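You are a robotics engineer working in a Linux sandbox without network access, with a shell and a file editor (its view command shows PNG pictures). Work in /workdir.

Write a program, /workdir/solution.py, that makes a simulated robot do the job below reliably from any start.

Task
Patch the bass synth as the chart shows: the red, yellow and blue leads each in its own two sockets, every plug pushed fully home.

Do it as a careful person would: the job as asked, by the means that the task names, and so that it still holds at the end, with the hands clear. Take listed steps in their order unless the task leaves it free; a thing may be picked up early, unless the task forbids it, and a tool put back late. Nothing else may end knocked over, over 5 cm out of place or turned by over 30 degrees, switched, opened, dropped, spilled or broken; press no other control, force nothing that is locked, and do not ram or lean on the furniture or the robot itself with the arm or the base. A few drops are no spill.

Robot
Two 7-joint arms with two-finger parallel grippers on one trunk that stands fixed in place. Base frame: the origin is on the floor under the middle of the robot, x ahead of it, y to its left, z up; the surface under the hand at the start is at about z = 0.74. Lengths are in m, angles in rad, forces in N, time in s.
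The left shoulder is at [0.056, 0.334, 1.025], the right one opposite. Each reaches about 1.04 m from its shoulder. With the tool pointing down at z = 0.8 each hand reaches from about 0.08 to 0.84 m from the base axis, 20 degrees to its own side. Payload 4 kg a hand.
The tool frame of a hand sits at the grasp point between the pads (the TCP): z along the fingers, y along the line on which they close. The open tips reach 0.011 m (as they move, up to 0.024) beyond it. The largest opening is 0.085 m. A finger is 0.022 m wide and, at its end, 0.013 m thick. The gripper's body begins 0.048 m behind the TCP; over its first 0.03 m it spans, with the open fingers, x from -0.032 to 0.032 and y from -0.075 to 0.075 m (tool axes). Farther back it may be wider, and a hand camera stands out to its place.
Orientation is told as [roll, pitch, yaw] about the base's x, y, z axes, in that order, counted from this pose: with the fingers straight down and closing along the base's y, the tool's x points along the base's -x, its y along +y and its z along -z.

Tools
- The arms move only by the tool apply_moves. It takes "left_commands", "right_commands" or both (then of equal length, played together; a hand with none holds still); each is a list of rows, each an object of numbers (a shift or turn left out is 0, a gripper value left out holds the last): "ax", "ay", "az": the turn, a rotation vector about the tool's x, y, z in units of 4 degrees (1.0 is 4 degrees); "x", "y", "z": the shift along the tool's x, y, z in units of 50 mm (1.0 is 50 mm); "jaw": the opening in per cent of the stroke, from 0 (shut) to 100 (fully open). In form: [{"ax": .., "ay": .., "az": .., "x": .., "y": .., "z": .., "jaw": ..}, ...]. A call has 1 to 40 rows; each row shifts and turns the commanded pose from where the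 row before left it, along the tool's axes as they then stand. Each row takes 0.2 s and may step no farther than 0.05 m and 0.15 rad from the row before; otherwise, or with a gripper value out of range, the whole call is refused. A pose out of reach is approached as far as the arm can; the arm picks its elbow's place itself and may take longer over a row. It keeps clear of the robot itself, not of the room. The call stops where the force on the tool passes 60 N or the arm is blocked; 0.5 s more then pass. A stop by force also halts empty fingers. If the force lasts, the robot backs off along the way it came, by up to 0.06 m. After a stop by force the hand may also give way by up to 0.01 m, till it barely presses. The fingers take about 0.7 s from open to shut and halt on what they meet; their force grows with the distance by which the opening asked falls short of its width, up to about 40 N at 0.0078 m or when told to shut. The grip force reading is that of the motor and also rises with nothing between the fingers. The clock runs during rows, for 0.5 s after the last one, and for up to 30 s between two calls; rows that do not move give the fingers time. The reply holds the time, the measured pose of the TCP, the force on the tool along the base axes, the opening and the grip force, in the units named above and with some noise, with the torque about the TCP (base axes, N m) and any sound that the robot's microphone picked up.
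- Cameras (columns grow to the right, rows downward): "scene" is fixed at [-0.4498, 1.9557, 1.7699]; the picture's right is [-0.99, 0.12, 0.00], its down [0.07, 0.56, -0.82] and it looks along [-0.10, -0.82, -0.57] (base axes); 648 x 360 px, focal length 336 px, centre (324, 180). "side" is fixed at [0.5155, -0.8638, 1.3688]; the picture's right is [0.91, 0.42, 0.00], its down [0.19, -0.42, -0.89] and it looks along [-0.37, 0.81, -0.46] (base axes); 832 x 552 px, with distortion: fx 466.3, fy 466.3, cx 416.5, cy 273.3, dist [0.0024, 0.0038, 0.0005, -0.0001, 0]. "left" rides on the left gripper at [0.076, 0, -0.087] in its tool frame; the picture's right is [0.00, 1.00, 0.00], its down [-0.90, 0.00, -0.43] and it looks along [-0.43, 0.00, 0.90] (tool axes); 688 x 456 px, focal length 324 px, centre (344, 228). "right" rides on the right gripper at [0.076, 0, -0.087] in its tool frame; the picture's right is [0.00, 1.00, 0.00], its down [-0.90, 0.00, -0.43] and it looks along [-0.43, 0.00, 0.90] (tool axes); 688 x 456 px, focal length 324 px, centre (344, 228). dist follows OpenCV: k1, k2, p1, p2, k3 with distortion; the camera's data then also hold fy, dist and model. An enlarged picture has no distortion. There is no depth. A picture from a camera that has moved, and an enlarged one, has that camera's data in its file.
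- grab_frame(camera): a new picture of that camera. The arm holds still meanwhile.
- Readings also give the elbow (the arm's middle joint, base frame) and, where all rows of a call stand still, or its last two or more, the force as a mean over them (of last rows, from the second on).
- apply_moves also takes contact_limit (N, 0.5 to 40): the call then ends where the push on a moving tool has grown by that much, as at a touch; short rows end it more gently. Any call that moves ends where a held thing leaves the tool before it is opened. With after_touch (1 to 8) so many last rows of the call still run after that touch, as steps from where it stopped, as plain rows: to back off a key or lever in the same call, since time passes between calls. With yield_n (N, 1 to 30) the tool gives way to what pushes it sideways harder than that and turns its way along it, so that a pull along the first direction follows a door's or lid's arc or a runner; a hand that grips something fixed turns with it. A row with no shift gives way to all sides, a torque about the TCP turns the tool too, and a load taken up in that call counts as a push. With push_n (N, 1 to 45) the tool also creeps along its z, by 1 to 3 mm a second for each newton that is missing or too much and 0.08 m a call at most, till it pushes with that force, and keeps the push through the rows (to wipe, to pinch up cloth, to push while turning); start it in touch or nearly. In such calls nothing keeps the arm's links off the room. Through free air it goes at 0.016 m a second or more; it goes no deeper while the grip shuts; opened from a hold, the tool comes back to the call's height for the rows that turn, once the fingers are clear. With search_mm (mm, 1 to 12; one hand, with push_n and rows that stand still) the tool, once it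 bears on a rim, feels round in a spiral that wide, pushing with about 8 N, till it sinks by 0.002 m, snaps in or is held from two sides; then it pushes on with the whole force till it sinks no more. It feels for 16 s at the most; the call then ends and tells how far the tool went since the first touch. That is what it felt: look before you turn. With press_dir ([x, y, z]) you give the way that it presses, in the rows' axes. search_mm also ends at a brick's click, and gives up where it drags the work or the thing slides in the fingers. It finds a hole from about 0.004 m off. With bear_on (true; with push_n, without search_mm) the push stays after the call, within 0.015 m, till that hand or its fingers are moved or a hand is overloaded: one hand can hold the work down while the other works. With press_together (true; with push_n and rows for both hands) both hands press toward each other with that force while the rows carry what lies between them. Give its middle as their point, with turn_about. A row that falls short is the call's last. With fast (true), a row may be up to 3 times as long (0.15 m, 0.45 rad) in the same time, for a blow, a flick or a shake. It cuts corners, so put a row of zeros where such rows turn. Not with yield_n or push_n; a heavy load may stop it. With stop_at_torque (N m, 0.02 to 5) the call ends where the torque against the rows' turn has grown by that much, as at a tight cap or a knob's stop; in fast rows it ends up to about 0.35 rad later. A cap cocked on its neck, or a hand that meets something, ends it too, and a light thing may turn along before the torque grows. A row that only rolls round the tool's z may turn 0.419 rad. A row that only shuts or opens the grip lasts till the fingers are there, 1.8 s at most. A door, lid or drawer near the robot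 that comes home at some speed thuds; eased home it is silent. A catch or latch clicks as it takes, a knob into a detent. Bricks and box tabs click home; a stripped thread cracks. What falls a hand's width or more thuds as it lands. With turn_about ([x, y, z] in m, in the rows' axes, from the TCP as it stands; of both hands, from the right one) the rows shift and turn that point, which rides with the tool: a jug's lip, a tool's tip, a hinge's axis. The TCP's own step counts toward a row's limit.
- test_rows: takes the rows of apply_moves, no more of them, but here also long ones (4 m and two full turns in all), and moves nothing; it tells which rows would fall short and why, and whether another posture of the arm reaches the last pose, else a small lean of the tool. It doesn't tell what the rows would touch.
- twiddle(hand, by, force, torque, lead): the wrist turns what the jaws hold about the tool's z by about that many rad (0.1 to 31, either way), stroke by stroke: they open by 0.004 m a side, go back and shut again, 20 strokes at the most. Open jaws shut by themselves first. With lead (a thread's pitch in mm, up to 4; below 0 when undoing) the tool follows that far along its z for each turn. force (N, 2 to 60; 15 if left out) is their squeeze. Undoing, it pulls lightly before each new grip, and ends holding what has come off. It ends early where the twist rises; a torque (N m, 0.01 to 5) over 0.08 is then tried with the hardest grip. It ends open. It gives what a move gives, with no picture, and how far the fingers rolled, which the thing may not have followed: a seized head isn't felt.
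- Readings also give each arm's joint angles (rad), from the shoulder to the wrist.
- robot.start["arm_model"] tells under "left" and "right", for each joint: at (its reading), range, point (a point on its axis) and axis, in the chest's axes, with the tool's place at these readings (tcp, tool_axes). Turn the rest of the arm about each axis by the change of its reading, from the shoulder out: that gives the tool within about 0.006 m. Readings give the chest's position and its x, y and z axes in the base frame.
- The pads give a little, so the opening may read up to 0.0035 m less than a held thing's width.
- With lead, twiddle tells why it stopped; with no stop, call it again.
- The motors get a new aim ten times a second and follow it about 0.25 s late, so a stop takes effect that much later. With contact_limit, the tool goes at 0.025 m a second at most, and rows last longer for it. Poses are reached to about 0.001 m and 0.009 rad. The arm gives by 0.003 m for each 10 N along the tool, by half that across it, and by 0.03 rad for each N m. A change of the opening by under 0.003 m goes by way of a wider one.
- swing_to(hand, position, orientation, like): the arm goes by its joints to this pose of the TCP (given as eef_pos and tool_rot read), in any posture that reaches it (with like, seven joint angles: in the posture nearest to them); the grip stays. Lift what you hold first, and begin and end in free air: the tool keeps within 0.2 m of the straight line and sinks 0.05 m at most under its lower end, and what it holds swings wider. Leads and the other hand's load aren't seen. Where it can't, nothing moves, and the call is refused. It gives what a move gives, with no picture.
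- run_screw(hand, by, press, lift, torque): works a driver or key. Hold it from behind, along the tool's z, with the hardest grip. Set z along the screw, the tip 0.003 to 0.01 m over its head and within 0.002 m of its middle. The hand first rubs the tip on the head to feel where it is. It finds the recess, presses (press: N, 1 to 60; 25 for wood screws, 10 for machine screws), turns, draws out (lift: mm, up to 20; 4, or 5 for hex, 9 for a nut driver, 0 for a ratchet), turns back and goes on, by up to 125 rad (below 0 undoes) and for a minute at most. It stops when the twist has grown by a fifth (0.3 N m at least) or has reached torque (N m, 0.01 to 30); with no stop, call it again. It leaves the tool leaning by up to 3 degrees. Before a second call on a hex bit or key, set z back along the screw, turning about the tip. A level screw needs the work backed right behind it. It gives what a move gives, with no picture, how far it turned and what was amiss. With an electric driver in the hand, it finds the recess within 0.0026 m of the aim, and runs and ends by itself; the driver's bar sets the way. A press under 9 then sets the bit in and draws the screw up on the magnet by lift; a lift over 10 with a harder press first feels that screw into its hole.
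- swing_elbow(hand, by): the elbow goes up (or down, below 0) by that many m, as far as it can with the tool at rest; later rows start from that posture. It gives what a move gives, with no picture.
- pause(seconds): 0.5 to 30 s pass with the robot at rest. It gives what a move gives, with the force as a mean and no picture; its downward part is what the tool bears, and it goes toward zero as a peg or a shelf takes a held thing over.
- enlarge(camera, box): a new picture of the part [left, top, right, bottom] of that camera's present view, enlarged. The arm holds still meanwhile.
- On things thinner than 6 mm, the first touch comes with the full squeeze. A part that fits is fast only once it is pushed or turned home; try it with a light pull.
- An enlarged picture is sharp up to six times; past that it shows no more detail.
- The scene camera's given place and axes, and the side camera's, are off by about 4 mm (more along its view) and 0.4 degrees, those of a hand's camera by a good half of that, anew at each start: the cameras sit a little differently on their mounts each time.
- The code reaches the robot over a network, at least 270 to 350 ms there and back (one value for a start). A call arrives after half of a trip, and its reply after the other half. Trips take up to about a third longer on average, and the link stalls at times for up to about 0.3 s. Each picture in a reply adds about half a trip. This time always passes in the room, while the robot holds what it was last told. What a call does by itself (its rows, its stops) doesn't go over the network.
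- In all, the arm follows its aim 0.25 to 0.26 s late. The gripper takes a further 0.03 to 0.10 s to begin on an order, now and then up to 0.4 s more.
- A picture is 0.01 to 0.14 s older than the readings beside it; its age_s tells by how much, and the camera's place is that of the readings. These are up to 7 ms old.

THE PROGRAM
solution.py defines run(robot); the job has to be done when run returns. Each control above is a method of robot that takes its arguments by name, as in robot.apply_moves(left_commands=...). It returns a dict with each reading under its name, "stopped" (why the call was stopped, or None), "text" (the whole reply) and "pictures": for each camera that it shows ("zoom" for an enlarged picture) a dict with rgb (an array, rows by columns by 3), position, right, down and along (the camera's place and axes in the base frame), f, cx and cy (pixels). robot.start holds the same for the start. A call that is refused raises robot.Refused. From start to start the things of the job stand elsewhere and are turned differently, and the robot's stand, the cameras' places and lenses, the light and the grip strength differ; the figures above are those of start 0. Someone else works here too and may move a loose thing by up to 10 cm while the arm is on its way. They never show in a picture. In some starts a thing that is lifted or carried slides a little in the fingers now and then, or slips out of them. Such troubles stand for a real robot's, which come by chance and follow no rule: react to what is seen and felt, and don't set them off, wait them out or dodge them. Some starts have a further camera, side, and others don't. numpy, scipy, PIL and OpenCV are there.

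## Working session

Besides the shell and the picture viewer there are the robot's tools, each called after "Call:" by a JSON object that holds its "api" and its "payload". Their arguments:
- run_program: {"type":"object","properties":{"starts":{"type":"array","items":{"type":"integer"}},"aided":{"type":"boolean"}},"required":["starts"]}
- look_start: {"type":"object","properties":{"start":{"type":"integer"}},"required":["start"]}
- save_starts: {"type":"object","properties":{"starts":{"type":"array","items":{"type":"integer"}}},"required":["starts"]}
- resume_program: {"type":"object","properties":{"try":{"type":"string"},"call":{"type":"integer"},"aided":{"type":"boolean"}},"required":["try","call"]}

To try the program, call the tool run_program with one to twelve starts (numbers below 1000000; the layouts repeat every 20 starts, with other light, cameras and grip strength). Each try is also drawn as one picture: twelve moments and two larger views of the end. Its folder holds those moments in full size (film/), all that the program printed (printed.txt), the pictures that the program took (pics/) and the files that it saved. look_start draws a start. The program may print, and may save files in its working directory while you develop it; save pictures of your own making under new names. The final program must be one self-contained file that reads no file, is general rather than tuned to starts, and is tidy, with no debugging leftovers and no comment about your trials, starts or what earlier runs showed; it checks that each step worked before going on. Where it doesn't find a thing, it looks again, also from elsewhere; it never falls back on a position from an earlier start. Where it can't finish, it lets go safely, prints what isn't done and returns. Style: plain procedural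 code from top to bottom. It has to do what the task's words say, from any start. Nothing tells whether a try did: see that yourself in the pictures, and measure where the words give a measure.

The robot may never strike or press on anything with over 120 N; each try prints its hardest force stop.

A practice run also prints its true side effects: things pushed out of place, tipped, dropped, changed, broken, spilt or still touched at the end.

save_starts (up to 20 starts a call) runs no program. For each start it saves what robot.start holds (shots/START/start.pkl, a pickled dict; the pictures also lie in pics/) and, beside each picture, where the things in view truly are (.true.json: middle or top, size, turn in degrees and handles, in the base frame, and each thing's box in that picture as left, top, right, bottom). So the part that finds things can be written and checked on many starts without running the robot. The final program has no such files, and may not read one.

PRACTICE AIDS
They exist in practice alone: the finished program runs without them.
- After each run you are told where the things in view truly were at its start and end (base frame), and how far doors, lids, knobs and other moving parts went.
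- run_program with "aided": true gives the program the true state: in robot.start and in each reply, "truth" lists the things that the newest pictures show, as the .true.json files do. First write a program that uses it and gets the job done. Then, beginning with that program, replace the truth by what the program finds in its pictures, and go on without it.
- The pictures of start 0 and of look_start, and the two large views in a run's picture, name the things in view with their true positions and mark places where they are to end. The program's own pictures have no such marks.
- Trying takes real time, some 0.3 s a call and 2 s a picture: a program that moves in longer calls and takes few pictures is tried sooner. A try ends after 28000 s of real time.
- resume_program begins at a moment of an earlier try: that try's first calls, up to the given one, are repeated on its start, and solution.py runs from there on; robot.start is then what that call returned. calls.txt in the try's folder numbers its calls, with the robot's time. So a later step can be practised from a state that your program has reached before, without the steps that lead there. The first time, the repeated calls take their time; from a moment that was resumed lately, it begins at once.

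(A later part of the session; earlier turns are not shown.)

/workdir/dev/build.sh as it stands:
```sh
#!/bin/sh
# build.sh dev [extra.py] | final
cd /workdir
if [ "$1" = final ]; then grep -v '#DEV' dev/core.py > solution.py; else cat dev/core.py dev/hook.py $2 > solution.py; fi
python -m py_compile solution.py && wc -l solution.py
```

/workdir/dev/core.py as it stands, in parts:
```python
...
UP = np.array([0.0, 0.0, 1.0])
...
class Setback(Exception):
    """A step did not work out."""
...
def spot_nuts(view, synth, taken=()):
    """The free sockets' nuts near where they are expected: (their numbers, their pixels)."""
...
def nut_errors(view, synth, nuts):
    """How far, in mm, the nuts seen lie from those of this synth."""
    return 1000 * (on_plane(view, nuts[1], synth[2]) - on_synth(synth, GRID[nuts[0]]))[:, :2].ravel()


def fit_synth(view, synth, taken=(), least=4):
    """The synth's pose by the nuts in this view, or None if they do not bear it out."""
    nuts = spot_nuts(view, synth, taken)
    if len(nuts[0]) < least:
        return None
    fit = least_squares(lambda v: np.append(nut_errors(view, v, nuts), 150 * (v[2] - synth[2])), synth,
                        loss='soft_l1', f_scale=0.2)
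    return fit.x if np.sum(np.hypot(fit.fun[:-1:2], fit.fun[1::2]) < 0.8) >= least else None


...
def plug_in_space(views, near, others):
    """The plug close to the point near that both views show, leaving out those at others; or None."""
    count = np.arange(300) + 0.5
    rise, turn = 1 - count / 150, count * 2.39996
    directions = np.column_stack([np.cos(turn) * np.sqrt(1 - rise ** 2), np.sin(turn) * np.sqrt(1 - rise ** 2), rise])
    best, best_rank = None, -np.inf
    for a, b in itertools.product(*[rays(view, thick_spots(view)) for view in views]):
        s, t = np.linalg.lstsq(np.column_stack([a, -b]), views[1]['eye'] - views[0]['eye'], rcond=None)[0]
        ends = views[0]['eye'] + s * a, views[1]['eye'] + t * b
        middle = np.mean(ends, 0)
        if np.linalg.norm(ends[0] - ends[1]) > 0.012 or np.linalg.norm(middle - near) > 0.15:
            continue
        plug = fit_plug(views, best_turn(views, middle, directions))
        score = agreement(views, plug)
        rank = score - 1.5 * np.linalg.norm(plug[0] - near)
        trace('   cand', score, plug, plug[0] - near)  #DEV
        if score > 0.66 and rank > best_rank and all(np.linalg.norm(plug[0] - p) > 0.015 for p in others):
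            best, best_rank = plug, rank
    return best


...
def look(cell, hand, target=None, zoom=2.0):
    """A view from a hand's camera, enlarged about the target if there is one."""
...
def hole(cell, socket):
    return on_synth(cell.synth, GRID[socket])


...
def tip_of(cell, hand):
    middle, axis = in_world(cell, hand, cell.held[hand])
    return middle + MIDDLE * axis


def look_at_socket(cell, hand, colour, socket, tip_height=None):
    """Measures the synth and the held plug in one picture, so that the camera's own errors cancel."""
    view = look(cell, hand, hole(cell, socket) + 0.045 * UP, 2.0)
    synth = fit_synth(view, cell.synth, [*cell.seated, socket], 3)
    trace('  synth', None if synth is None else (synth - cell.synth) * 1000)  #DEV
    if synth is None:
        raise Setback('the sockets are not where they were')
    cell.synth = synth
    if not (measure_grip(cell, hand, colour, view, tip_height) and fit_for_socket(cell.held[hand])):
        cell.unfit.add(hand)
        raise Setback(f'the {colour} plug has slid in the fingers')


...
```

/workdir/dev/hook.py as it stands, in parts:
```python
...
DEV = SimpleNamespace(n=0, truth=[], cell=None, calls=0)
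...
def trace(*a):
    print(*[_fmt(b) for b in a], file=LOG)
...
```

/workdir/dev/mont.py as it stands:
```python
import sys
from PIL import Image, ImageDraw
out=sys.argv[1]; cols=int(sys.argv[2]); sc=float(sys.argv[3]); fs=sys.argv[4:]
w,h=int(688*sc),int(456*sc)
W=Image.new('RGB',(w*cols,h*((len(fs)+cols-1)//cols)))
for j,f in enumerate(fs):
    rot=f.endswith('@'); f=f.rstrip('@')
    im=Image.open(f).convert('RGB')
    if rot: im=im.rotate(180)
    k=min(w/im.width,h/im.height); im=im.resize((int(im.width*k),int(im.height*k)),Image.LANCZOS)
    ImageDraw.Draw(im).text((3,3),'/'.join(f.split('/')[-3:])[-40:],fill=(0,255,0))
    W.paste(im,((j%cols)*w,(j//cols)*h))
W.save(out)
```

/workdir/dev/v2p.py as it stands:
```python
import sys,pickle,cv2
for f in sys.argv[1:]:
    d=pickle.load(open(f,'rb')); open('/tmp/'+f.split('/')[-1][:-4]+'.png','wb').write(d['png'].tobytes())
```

View /workdir/runs/012_start0/film.png

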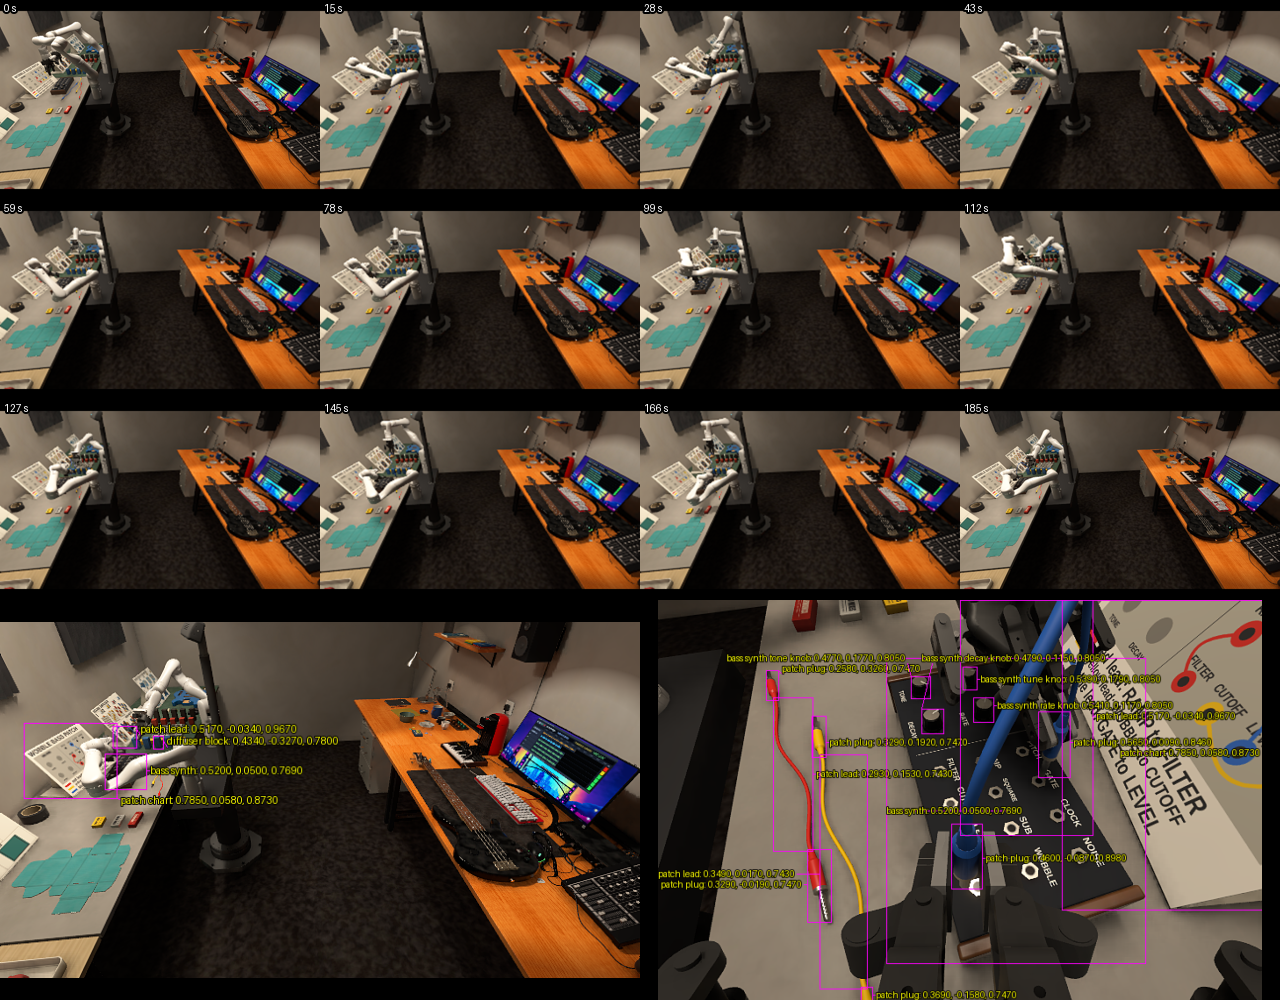

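```bash
cd /workdir/runs/012_start0 && python /workdir/dev/v2p.py v024.pkl && python /workdir/dev/mont.py /tmp/m.png 2 1 f023.jpg /tmp/v024.png; grep -c cand log.txt
```

```text
72
```

View /tmp/m.png

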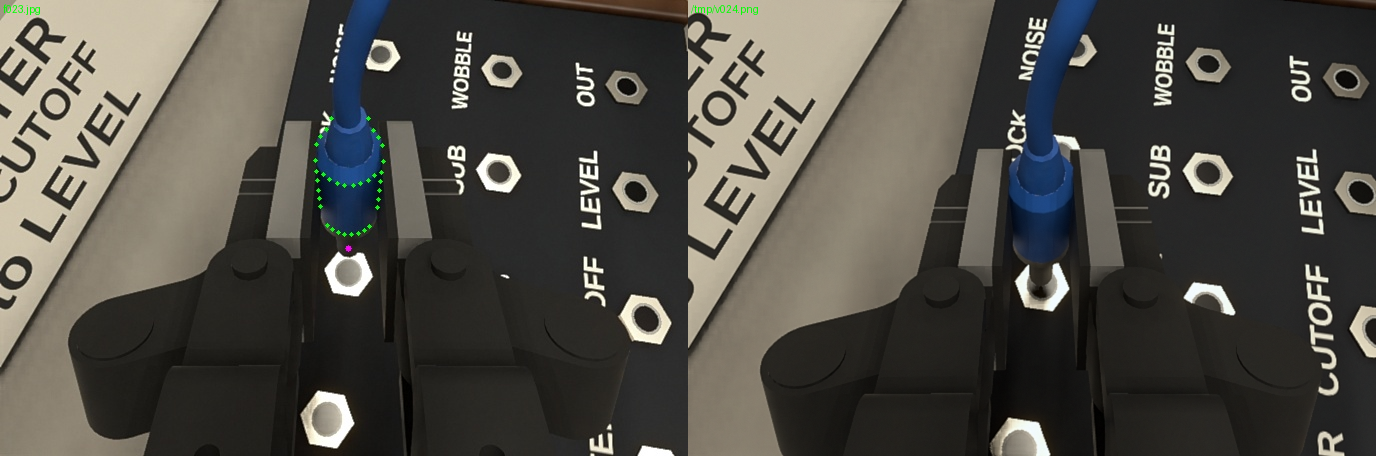

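```bash
cd /workdir && python - <<'E'
s=open('dev/core.py').read()
s=s.replace("""    fit = least_squares(lambda v: np.append(nut_errors(view, v, nuts), 150 * (v[2] - synth[2])), synth,
                        loss='soft_l1', f_scale=0.2)
    return fit.x if np.sum(np.hypot(fit.fun[:-1:2], fit.fun[1::2]) < 0.8) >= least else None""","""    fit = least_squares(lambda v: np.append(nut_errors(view, v, nuts), [150, 15] * (v - synth)[2:]), synth,
                        loss='soft_l1', f_scale=0.2)
    return fit.x if np.sum(np.hypot(fit.fun[:-2:2], fit.fun[1:-2:2]) < 0.8) >= least else None""")
s=s.replace("""    view = look(cell, hand, hole(cell, socket) + 0.045 * UP, 2.0)
    synth = fit_synth(view, cell.synth, [*cell.seated, socket], 3)
    trace('  synth', None if synth is None else (synth - cell.synth) * 1000)  #DEV
    if synth is None:
        raise Setback('the sockets are not where they were')
    cell.synth = synth
""","""    view = look(cell, hand, hole(cell, socket) + 0.045 * UP, 1.6)
    clear = tip_of(cell, hand)[2] > cell.synth[2] + 0.025
    synth = fit_synth(view, cell.synth, [*cell.seated] + [socket] * (not clear), 2)
    trace('  synth', None if synth is None else (synth - cell.synth) * 1000, spot_nuts(view, cell.synth, cell.seated)[0])  #DEV
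    if synth is not None:
        cell.synth = synth
    elif clear:
        raise Setback('the sockets are not where they were')
""")
s=s.replace("        trace('   cand', score, plug, plug[0] - near)  #DEV\n","")
open('dev/core.py','w').write(s)
E
sh dev/build.sh dev
```

```text
1152 solution.py
```

Call:
{"api": "run_program", "payload": {"starts": [0], "aided": true}}

```text
start 0: the program crashed; ended at 497 s after 282 calls; force stops 0; side effects: red patch a is still touched; red patch b is still touched; picture: runs/013_start0/film.png
truly, at the start (base frame, m): patch lead middle [0.293, 0.153, 0.743]; patch plug middle [0.258, 0.326, 0.747], turned 11.0 degrees; patch plug middle [0.329, -0.019, 0.747], turned 11.0 degrees; patch lead middle [0.349, 0.017, 0.743]; patch plug middle [0.329, 0.192, 0.747], turned 7.0 degrees; patch plug middle [0.369, -0.158, 0.747], turned 7.0 degrees; patch lead middle [0.413, 0.15, 0.743]; patch plug middle [0.439, 0.324, 0.747], turned -9.0 degrees; patch plug middle [0.386, -0.024, 0.747], turned -9.0 degrees; bass synth middle [0.52, 0.05, 0.769], turned -88.0 degrees; bass synth tone knob middle [0.477, 0.177, 0.805], turned to 200.0 degrees (shut 0.0, open 300.0); bass synth rate knob middle [0.541, 0.117, 0.805], turned to 90.0 degrees (shut 0.0, open 300.0); bass synth decay knob middle [0.479, 0.115, 0.805], turned to 120.0 degrees (shut 0.0, open 300.0); bass synth tune knob middle [0.539, 0.179, 0.805], turned to 150.0 degrees (shut 0.0, open 300.0); diffuser block middle [0.506, -0.325, 0.78], turned -93.0 degrees; diffuser block middle [0.578, -0.33, 0.78], turned -94.0 degrees
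truly, at the end (base frame, m): patch lead middle [0.436, -0.002, 1.003]; patch plug middle [0.473, 0.071, 0.906], turned 98.0 degrees; patch plug middle [0.391, -0.058, 0.911], turned 47.0 degrees; patch lead middle [0.502, -0.045, 0.906]; patch plug middle [0.473, 0.006, 0.807], turned 105.0 degrees; patch plug middle [0.521, -0.075, 0.807], turned 56.0 degrees; patch lead middle [0.521, -0.018, 0.909]; patch plug middle [0.565, 0.009, 0.807], turned 142.0 degrees; patch plug middle [0.474, -0.035, 0.807], turned 66.0 degrees; bass synth decay knob middle [0.479, 0.115, 0.805], turned to 120.0 degrees (shut 0.0, open 300.0); bass synth rate knob middle [0.541, 0.117, 0.805], turned to 90.0 degrees (shut 0.0, open 300.0); bass synth tone knob middle [0.477, 0.177, 0.805], turned to 200.0 degrees (shut 0.0, open 300.0); bass synth tune knob middle [0.539, 0.179, 0.805], turned to 150.0 degrees (shut 0.0, open 300.0); bass synth middle [0.52, 0.05, 0.769], turned -88.0 degrees; diffuser block middle [0.362, -0.326, 0.78], turned -92.0 degrees; diffuser block middle [0.434, -0.327, 0.78], turned -92.0 degrees
truly, parts that move: bass synth tone knob turns from 0 (shut) to 300 (open) degrees: 200 at the start, 200 to 200 on the way, 200 at the end; bass synth rate knob turns from 0 (shut) to 300 (open) degrees: 90 at the start, 90 to 90 on the way, 90 at the end; bass synth decay knob turns from 0 (shut) to 300 (open) degrees: 120 at the start, 120 to 120 on the way, 120 at the end; bass synth tune knob turns from 0 (shut) to 300 (open) degrees: 150 at the start, 150 to 150 on the way, 150 at the end
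Traceback (most recent call last):
  File "solution.py", line 1150, in run
    _run(_Spy(robot))
    ~~~~^^^^^^^^^^^^^
  File "solution.py", line 1077, in run
    patch(cell, colour)
    ~~~~~^^^^^^^^^^^^^^
  File "solution.py", line 1043, in patch
    plug_in_both(cell, colour)
    ~~~~~~~~~~~~^^^^^^^^^^^^^^
  File "solution.py", line 1023, in plug_in_both
    glide(cell, goals, 0.015)
    ~~~~~^^^^^^^^^^^^^^^^^^^^
  File "solution.py", line 423, in glide
    raise Setback('a pose was not reached')
<run_path>.Setback: a pose was not reached
```

```bash
cd /workdir/runs/013_start0 && sed -n '/plug in left GATE/,$p' log.txt | grep -v '^~' | grep -v '^\[v' | grep -v reach | sed -E 's/\[\[[^]]*\], \[[^]]*\]\]//' | cut -c1-200 | head -120; grep '^~' log.txt | tail -3 | cut -c1-330
```

```text
plug in left GATE 75.000
  synth [0.089, -0.2411, 0.0652, 0.1258] (1, 3, 6, 7, 10, 11)
 FIT grip 0.966  d [0.5, 0.3, 0.3] deg 0.371 TRUE err [1.1, 0.1, 0.3] tilt 0.427 1 theta 59.949 slid -4.517 g 18.904 y -1.158
  synth [-0.2773, 0.4017, -0.1021, -0.0841] (3, 6, 7, 9, 10, 11)
 FIT grip 0.966  d [-1.0, -0.6, -1.4] deg 0.093 TRUE err [0.4, 0.2, -0.4] tilt 0.212 0 theta 60.042 slid -5.680 g 19.290 y -0.019
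  tip-hole [0.3, -0.5, 4.7]
  probe depth 11.969 [-0.4, 0.6, 3.7]
  push 16.016 [0.0, -1.0, 3.4] False
  push 17.903 [-0.2, -0.1, 4.5] False
  push 18.833 [-0.7, 0.8, 7.5] False
  push 20.016 [-1.6, 1.4, 10.6] False
  push 23.716 [-1.6, 1.9, 9.4] False
  push 25.944 [-0.2, -0.3, 9.5] False
  push 29.243 [1.1, -1.0, 8.6] True
 FIT seated GATE 1.000  d [0.0, 0.0, -0.9] deg 0.094 TRUE err [0.3, -0.2, -0.8] tilt 0.094 0
plug in right LEVEL 85.000
  synth [-0.4873, -1.2298, 0.8033, 1.3428] (0, 2, 3, 4, 5, 8, 10)
 FIT grip 0.991  d [-0.5, 0.4, -0.7] deg 0.132 TRUE err [0.1, -0.1, 0.0] tilt 0.096 0 theta 56.688 slid 0.772 g 18.033 y 0.122
  synth [0.0063, -0.3975, -0.171, 0.872] (2, 4, 5, 6, 8)
 FIT grip 0.971  d [0.2, -0.4, -0.3] deg 0.176 TRUE err [0.8, -0.6, -0.1] tilt 0.202 0 theta 56.543 slid 0.223 g 17.625 y 0.396
  tip-hole [-0.4, 0.1, 5.2]
  probe depth 12.030 [2.5, 0.5, 3.4]
  push 15.100 [0.4, 1.1, 2.6] False
  push 18.430 [0.4, -0.5, 4.2] False
  push 19.800 [-0.4, -1.8, 7.6] False
  push 20.623 [-0.4, 0.2, 9.9] False
  push 24.485 [0.2, -1.8, 9.2] False
  push 27.123 [0.5, 0.6, 8.6] False
  push 30.022 [2.3, 0.4, 8.4] True
 FIT seated LEVEL 1.000  d [0.0, 0.0, -0.6] deg 0.182 TRUE err [0.1, -0.9, 0.1] tilt 0.182 0
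plugs yellow ((1.000, ), (0.980, [[0.3308, 0.1806, 0.7465], [-0.0985, 0.9925, 0.0721]]), (1.000, [[0.3298, 0.1804, 0.7464], [-0.1296, 0.9832, -0.1282]]), (0.990, [[0.3678, -0.1464, 0.7465], [0.1099, -
 FIT sight 1.000  TRUE err [0.4, 0.7, -1.0] tilt 89.623 90
 FIT last look 1.000  d [0.1, 0.5, 0.6] deg 0.530 TRUE err [0.5, 1.3, -0.3] tilt 89.877 90
  short [-0.2596, 0.0302, 0.1021]
 FIT sight 0.723  TRUE err [2.0, -1.7, 1.3] tilt 5.717 5
 FIT last look -0.024  d [2.0, -2.7, -1.8] deg 2.671 TRUE err [6.5, 15.0, -2.5] tilt 6.068 3
 FIT sight 1.000  TRUE err [0.5, -1.3, 0.7] tilt 2.891 3
 FIT last look 1.000  d [0.1, 0.0, 0.4] deg 0.302 TRUE err [0.6, -1.4, 1.1] tilt 2.810 3
  short [-0.1178, 0.8125, 0.5809]
 FIT grip 0.912  d [0.8, 0.1, 1.5] deg 0.482 TRUE err [1.1, 0.4, 0.5] tilt 0.659 1 theta 57.789 slid 0.173 g 22.943 y -0.820
 FIT grip 0.885  d [0.2, 0.4, -1.1] deg 0.469 TRUE err [-0.2, -1.1, 0.9] tilt 0.938 1 theta 57.628 slid -0.729 g 19.833 y 0.192
plug in left CUTOFF 75.000
  synth [0.8, 1.3, -0.5, -2.5] (0, 2, 3, 5, 6, 7, 9)
 FIT grip 0.968  d [0.2, -0.4, 0.2] deg 0.292 TRUE err [1.1, 0.8, 0.2] tilt 0.360 1 theta 57.707 slid 0.657 g 23.436 y -0.898
  synth [-0.0172, 0.1459, 0.2152, -0.0929] (0, 2, 3, 5, 6, 7)
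 FIT grip 0.951  d [0.2, 0.2, 0.0] deg 0.113 TRUE err [0.6, 0.5, 0.5] tilt 0.137 0 theta 57.598 slid 0.518 g 23.244 y -1.188
  tip-hole [-0.3, 0.8, 5.0]
  probe depth 11.737 [-1.1, -0.9, 3.7]
  push 15.976 [-0.3, -0.7, 2.7] False
  push 17.736 [-0.4, -0.6, 5.0] False
  push 18.716 [-1.8, 0.0, 7.9] False
  push 19.736 [-0.7, -0.2, 11.5] False
  push 24.235 [0.9, -1.1, 9.3] False
  push 27.736 [-0.2, 0.6, 9.5] False
  push 29.737 [-0.6, 0.2, 10.1] True
 FIT seated CUTOFF 1.000  d [0.1, 0.0, -0.1] deg 0.267 TRUE err [0.3, 0.5, 0.1] tilt 0.267 0
plug in right WOBBLE 75.000
  synth [-0.9, -1.5, 0.1, 1.7] (4, 5, 7)
 FIT grip 0.977  d [0.1, -0.2, -0.3] deg 0.197 TRUE err [-0.0, -1.1, 0.0] tilt 0.313 1 theta 57.768 slid -1.149 g 19.650 y 0.333
  synth [-0.2045, -0.0073, 0.2748, 0.5444] (2, 3, 4, 5)
 FIT grip 0.957  d [0.4, 0.0, -0.1] deg 0.410 TRUE err [-0.1, -1.0, 0.1] tilt 0.170 0 theta 57.789 slid -1.177 g 19.823 y 0.745
  tip-hole [0.3, 0.1, 5.1]
  probe depth 12.114 [-0.3, -0.7, 3.5]
  push 14.580 [0.1, -0.8, 2.6] False
  push 18.080 [0.4, -0.7, 2.2] False
  push 19.245 [-0.9, -1.1, 6.6] False
  push 20.278 [-2.5, -1.3, 8.7] False
  push 24.141 [0.1, -1.3, 8.1] False
  push 26.507 [0.3, -0.1, 8.4] False
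  push 29.441 [1.3, -1.1, 8.7] True
 FIT seated WOBBLE 0.998  d [-0.1, 0.0, 0.0] deg 0.086 TRUE err [-0.2, -0.6, 0.6] tilt 0.086 0
plugs red ((1.000, ), (1.000, [[0.2613, 0.3138, 0.7465], [-0.1721, 0.9809, 0.0904]]), (0.960, [[0.3258, -0.0079, 0.7465], [0.1924, -0.9807, -0.0342]])) options ((1.010, left, [0.3263, -0.0064, 0.7465]
 FIT sight 1.000  TRUE err [0.9, 0.5, -0.3] tilt 89.964 90
 FIT last look 1.000  d [0.0, 0.0, 0.4] deg 0.234 TRUE err [0.9, 0.5, 0.0] tilt 89.748 90
  short [-0.3003, 0.4947, -0.0697]
 FIT sight 1.000  TRUE err [0.7, -0.8, 1.0] tilt 2.778 3
 FIT last look 1.000  d [-0.1, 0.3, 0.0] deg 0.755 TRUE err [0.7, -0.7, 1.0] tilt 2.709 3
  short [-0.0053, 0.1617, -0.1745]
 FIT grip 0.925  d [0.9, -0.1, 0.8] deg 0.744 TRUE err [1.2, 0.6, 0.7] tilt 0.639 1 theta 57.202 slid 0.260 g 22.589 y -0.923
 FIT grip 0.898  d [0.0, 0.0, -1.1] deg 0.337 TRUE err [0.6, -1.0, 0.5] tilt 0.916 1 theta 58.018 slid -0.946 g 19.143 y -0.045
END cpu 63.565
~489.0 #278 glide<side_by_side<hand_over L [0.3702, 0.1054, 0.9528] F[-1.2, 0.6, -0.1] o0.0133 q[-1.0, 1.3, -1.6, 2.2, 0.8, 0.5, 0.6] e1.16 R [0.3706, -0.1059, 0.9518] F[0.1, 0.0, -0.8] o0.0129 q[-0.9, 1.3, -1.7, 2.2, 0.9, 0.6, 0.5] e1.13 
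~494.9 #281 glide<plug_in_both<patch L [0.4518, 0.093, 0.9343] F[-0.7, 0.1, -1.0] o0.0133 q[-0.9, 1.2, -1.5, 2.1, 0.8, 0.4, 0.5] e1.17 R [0.3806, -0.076, 0.9353] F[-1.7, 0.4, -0.7] o0.0129 q[-0.7, 0.6, -1.0, 2.5, 0.8, -0.5, 0.2] e1.36 
~496.8 #282 glide<plug_in_both<patch L [0.4691, 0.0906, 0.9306] F[0.5, -0.3, -0.8] o0.0133 q[-0.8, 1.2, -1.5, 2.1, 0.9, 0.3, 0.5] e1.17 R [0.3848, -0.0733, 0.9355] F[0.0, 0.4, -0.1] o0.0129 q[-0.8, 0.9, -1.3, 2.5, -0.1, -0.4, 1.1] e1.30 
```

View /workdir/runs/013_start0/film.png

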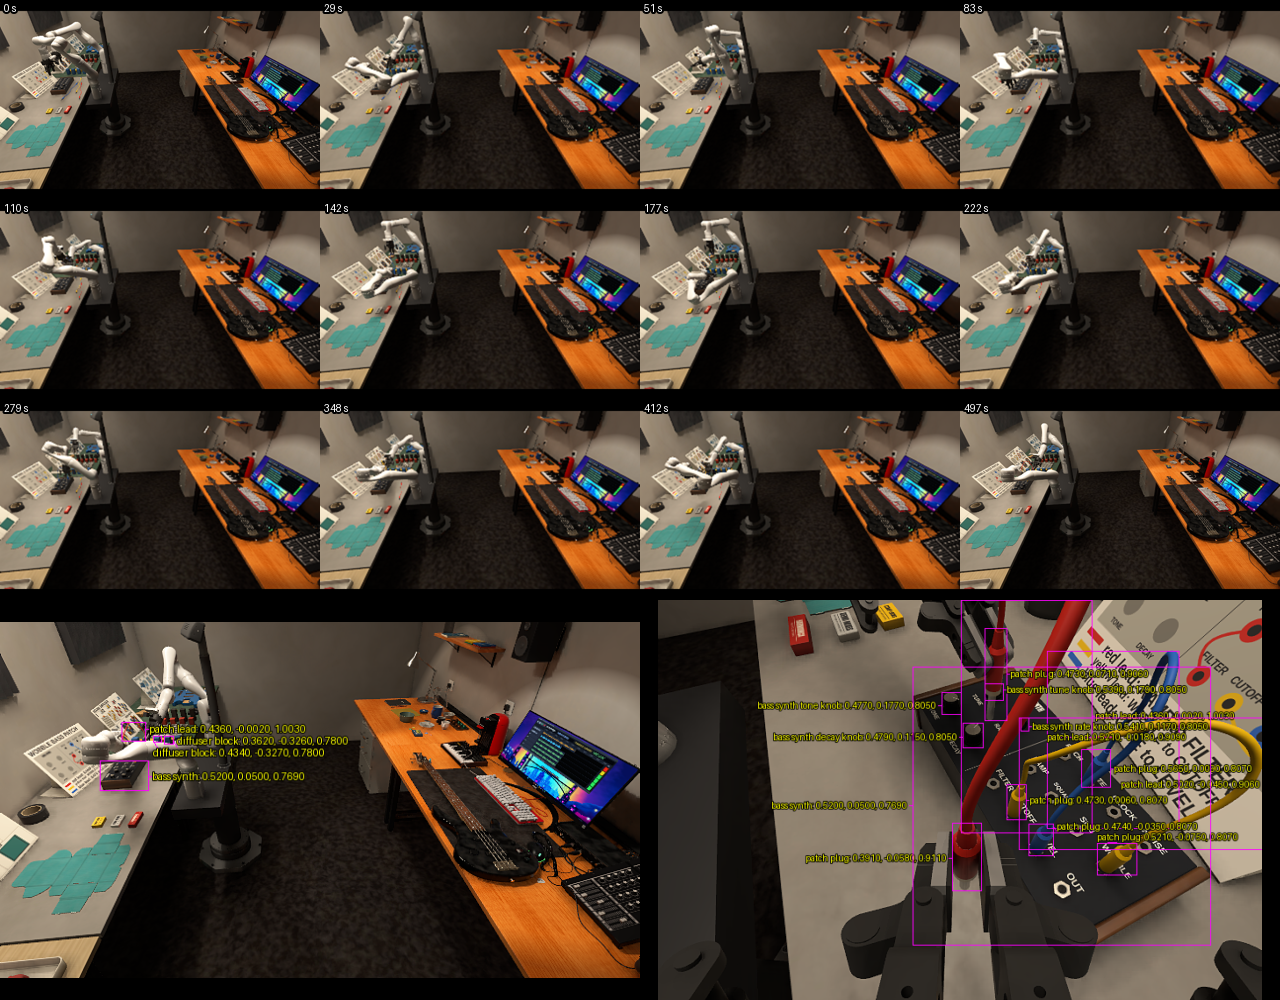

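```bash
cd /workdir/runs/013_start0 && python - <<'E'
import re
last={}
for l in open('log.txt'):
    if l.startswith('~'):
        p=l.split(); out=[]
        for m in re.finditer(r'([LR]) (\[[^]]*\]) F\S+ \S+ \S+ o\S+ q(\[[^]]*\]) e([\d.]+)',l):
            e=float(m[4])
            if abs(e-last.get(m[1],0))>0.045: out.append(f'{m[1]} {m[2]} q{m[3]} e{e}'); last[m[1]]=e
        if out: print(p[0],p[1],p[2][:40],*out)
E
sed -n '1,/plug in left GATE/p' log.txt | grep 'FIT' | sed -E 's/\[\[[^]]*\], \[[^]]*\]\]//' | cut -c1-200; grep -n 'heard' log.txt | grep -v snap | cut -c1-60,150-260 | head
```

```text
~2.9 #1 glide<get_ready<run L [0.4208, 0.2994, 1.1201] q[-0.9, 0.5, -1.6, 1.5, 0.5, 1.7, 2.5] e1.4 R [0.42, -0.3007, 1.1197] q[-0.4, 0.1, -0.5, 1.5, 0.1, 1.5, 3.0] e1.44
~8.2 #2 get_ready<run<run L [0.4197, 0.3609, 1.038] q[-1.3, 1.3, -1.9, 1.7, 0.6, 1.5, 1.0] e1.15
~15.0 #3 get_ready<run<run R [0.4211, -0.3606, 1.0379] q[-1.3, 1.3, -1.9, 1.7, 0.6, 1.5, 1.0] e1.15
~20.4 #5 glide<calibrate<get_ready R [0.5171, -0.1425, 0.8904] q[-0.9, 1.5, -1.6, 1.8, 0.8, 0.8, 0.9] e1.05
~24.3 #7 glide<calibrate<get_ready R [0.5102, -0.0513, 0.9506] q[-0.3, 0.8, -1.3, 1.6, 0.8, 1.0, 0.1] e1.31
~28.6 #9 glide<calibrate<get_ready R [0.4515, -0.0656, 0.9281] q[0.7, 0.3, 0.2, 2.3, 1.0, -0.1, -1.0] e1.43
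~35.4 #12 glide<go_home<get_ready R [0.4212, -0.3624, 1.0377] q[-1.3, 1.3, -1.9, 1.7, 0.5, 1.5, 1.0] e1.15
~39.1 #13 glide<calibrate<get_ready L [0.5164, 0.1108, 0.8933] q[-0.8, 1.5, -1.6, 1.8, 0.9, 0.8, 0.8] e1.05
~43.1 #15 glide<calibrate<get_ready L [0.5066, 0.0205, 0.9503] q[-0.2, 0.8, -1.3, 1.6, 0.8, 1.0, 0.0] e1.31
~47.4 #17 glide<calibrate<get_ready L [0.4489, 0.0357, 0.9292] q[0.3, 0.3, -0.4, 2.2, 1.8, 0.2, -1.8] e1.43
~59.4 #21 glide<go_home<get_ready L [0.4209, 0.3611, 1.0395] q[-1.1, 1.6, -2.4, 1.7, 0.9, 1.8, 0.6] e1.03
~80.4 #26 glide<sight_plug<take L [0.3931, 0.3575, 0.9157] q[-0.9, 1.1, -1.9, 2.1, 1.1, 1.7, 0.5] e1.21
~87.7 #32 glide<close_on<take L [0.4373, 0.31, 0.8047] q[-0.7, 1.4, -1.6, 2.0, 1.4, 1.5, 0.4] e1.12
~98.6 #38 glide<hand_over<patch L [0.4375, 0.3105, 0.9497] q[-0.8, 1.1, -1.9, 1.8, 1.1, 1.7, 0.5] e1.21
~109.2 #42 glide<sight_plug<take R [0.4693, -0.1313, 0.8971] q[-0.9, 1.5, -1.6, 1.9, 0.8, 0.8, 0.8] e1.06
~127.4 #57 glide<close_on<take R [0.3681, -0.0198, 0.8853] q[-0.6, 1.4, -1.4, 2.2, 1.0, 0.4, 0.6] e1.12
~137.4 #63 glide<side_by_side<hand_over L [0.3704, 0.1057, 0.9526] q[-0.9, 1.6, -1.9, 2.2, 1.2, 0.9, 0.2] e1.02
~142.3 #65 glide<give_up_grip<patch R [0.3696, -0.1235, 1.1062] q[-0.6, 0.6, -1.8, 1.6, 0.5, 1.5, 0.4] e1.38
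~154.8 #74 glide<sight_plug<take L [0.4694, 0.1317, 0.9091] q[-0.8, 1.7, -1.9, 1.9, 1.1, 1.0, 0.6] e0.97
~168.9 #77 glide<close_on<take L [0.4322, 0.0745, 0.907] q[-0.6, 2.0, -2.0, 1.6, 0.8, 1.3, 1.2] e0.87
~181.4 #84 glide<side_by_side<hand_over L [0.3693, 0.106, 0.952] q[-0.9, 1.4, -1.8, 2.2, 1.0, 0.7, 0.4] e1.09 R [0.3704, -0.1062, 0.9516] q[-1.0, 1.3, -1.7, 2.2, 0.8, 0.5, 0.6] e1.15
~188.4 #87 glide<plug_in_both<patch R [0.4553, -0.1016, 0.9189] q[-0.9, 1.1, -1.4, 2.2, 0.9, 0.2, 0.4] e1.21
~205.2 #99 shift<push_home<plug_in L [0.5605, 0.0253, 0.8491] q[-0.6, 1.5, -1.4, 1.9, 1.4, 0.4, 0.2] e1.04
~227.3 #116 glide<go_home<plug_in L [0.5437, 0.0915, 0.9795] q[-0.8, 1.4, -1.7, 1.9, 1.1, 0.6, 0.3] e1.1
~232.8 #119 glide<plug_in<plug_in_both R [0.4719, -0.0491, 0.9187] q[-0.7, 1.3, -1.5, 2.0, 0.9, 0.4, 0.5] e1.15
~247.6 #129 shift<push_home<plug_in R [0.4723, -0.0509, 0.8449] q[-0.7, 1.4, -1.3, 2.0, 1.0, 0.3, 0.6] e1.1
~268.7 #144 glide<go_home<plug_in R [0.4215, -0.3615, 1.0374] q[-1.3, 1.3, -1.9, 1.7, 0.6, 1.5, 1.0] e1.15
~279.1 #149 glide<sight_plug<take L [0.3818, 0.1636, 0.9184] q[0.0, 0.9, -1.2, 1.7, 0.9, 1.7, -0.1] e1.3
~284.8 #154 glide<close_on<take L [0.3396, 0.1079, 0.8586] q[0.3, 1.0, -1.1, 1.7, 0.9, 1.7, -0.2] e1.25
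~298.8 #162 glide<hand_over<patch L [0.3317, 0.1666, 0.95] q[0.1, 0.8, -1.2, 1.7, 0.7, 1.8, -0.1] e1.32
~308.6 #166 glide<sight_plug<take R [0.4695, -0.1332, 0.9065] q[-0.9, 1.5, -1.6, 1.9, 0.8, 0.8, 0.8] e1.06
~319.5 #175 glide<sight_plug<take R [0.443, -0.1125, 0.9013] q[-0.8, 1.6, -1.7, 1.9, 0.8, 0.9, 1.0] e1.01
~325.4 #180 glide<close_on<take R [0.3782, -0.0774, 0.9351] q[-0.8, 1.4, -1.7, 2.1, 0.8, 0.7, 0.7] e1.09
~338.0 #187 glide<side_by_side<hand_over L [0.3702, 0.1056, 0.9517] q[-0.9, 1.4, -1.8, 2.2, 1.0, 0.7, 0.4] e1.09 R [0.3698, -0.1055, 0.9525] q[-0.9, 1.3, -1.7, 2.2, 0.8, 0.6, 0.6] e1.14
~343.9 #190 glide<plug_in_both<patch L [0.4612, 0.043, 0.9238] q[-0.7, 1.1, -1.4, 2.2, 1.7, 0.2, -0.4] e1.21
~347.4 #193 glide<find_opening<plug_in L [0.4673, 0.0237, 0.8981] q[-0.6, 1.3, -1.4, 2.2, 1.9, 0.3, -0.6] e1.15
~353.9 #198 glide<settle<find_opening L [0.4667, 0.0247, 0.8677] q[-0.6, 1.4, -1.4, 2.2, 2.1, 0.4, -0.6] e1.1
~378.4 #215 glide<go_home<plug_in L [0.4501, 0.09, 0.9805] q[-0.7, 0.6, -1.0, 2.2, 2.0, -0.5, -0.9] e1.38
~391.0 #217 go_home<plug_in<plug_in_both L [0.4205, 0.361, 1.0381] q[-1.3, 1.3, -1.9, 1.7, 0.5, 1.5, 1.0] e1.15
~440.9 #249 glide<sight_plug<take L [0.3211, 0.264, 0.9089] q[0.0, 0.8, -1.1, 2.0, 0.8, 1.6, -0.1] e1.33
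~450.2 #257 glide<close_on<take L [0.2675, 0.2857, 0.7911] q[0.1, 0.9, -0.9, 2.3, 1.0, 1.2, -0.4] e1.28
~460.4 #262 glide<hand_over<patch L [0.2644, 0.3017, 0.9503] q[-0.2, 0.5, -1.3, 2.1, 0.6, 1.5, -0.0] e1.39
~470.7 #266 glide<sight_plug<take R [0.4699, -0.1334, 0.9086] q[-0.9, 1.5, -1.6, 1.9, 0.9, 0.8, 0.8] e1.06
~478.0 #272 glide<close_on<take R [0.3685, -0.0196, 0.8964] q[-0.6, 1.4, -1.5, 2.2, 1.0, 0.5, 0.6] e1.11
~489.0 #278 glide<side_by_side<hand_over L [0.3702, 0.1054, 0.9528] q[-1.0, 1.3, -1.6, 2.2, 0.8, 0.5, 0.6] e1.16
~494.9 #281 glide<plug_in_both<patch R [0.3806, -0.076, 0.9353] q[-0.7, 0.6, -1.0, 2.5, 0.8, -0.5, 0.2] e1.36
~496.8 #282 glide<plug_in_both<patch R [0.3848, -0.0733, 0.9355] q[-0.8, 0.9, -1.3, 2.5, -0.1, -0.4, 1.1] e1.3
 FIT sight 1.000  TRUE err [0.9, 0.5, -0.2] tilt 89.643 90
 FIT last look 1.000  d [0.1, -0.1, -0.1] deg 0.265 TRUE err [1.0, 0.4, -0.4] tilt 89.908 90
 FIT sight 0.881  TRUE err [-0.4, -8.2, 6.1] tilt 3.598 3
 FIT last look 1.000  d [0.3, 6.7, -3.1] deg 2.151 TRUE err [0.3, -1.8, 3.1] tilt 3.323 3
 FIT sight 1.000  TRUE err [0.2, 0.7, -0.1] tilt 3.294 3
 FIT last look 1.000  d [0.1, -0.9, 0.5] deg 0.402 TRUE err [0.2, -0.2, 0.4] tilt 3.045 3
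 FIT grip 0.969  d [1.0, -0.5, -1.0] deg 2.256 TRUE err [0.6, 0.5, -0.7] tilt 34.451 33 theta 91.572 slid -0.762 g 20.201 y -1.040
 FIT sight 0.811  TRUE err [0.1, -0.8, 4.3] tilt 16.562 13
 FIT last look 1.000  d [0.5, 0.7, -3.7] deg 3.082 TRUE err [0.6, 0.6, 0.4] tilt 13.513 13
 FIT grip 0.889  d [0.6, -1.4, -1.0] deg 0.448 TRUE err [1.1, -0.1, 0.9] tilt 2.713 3 theta 59.675 slid -4.755 g 19.033 y -0.633
 FIT grip 0.875  d [0.7, -0.1, 0.3] deg 0.317 TRUE err [0.2, -1.4, 0.2] tilt 0.432 0 theta 56.557 slid 1.208 g 17.613 y 0.683
```

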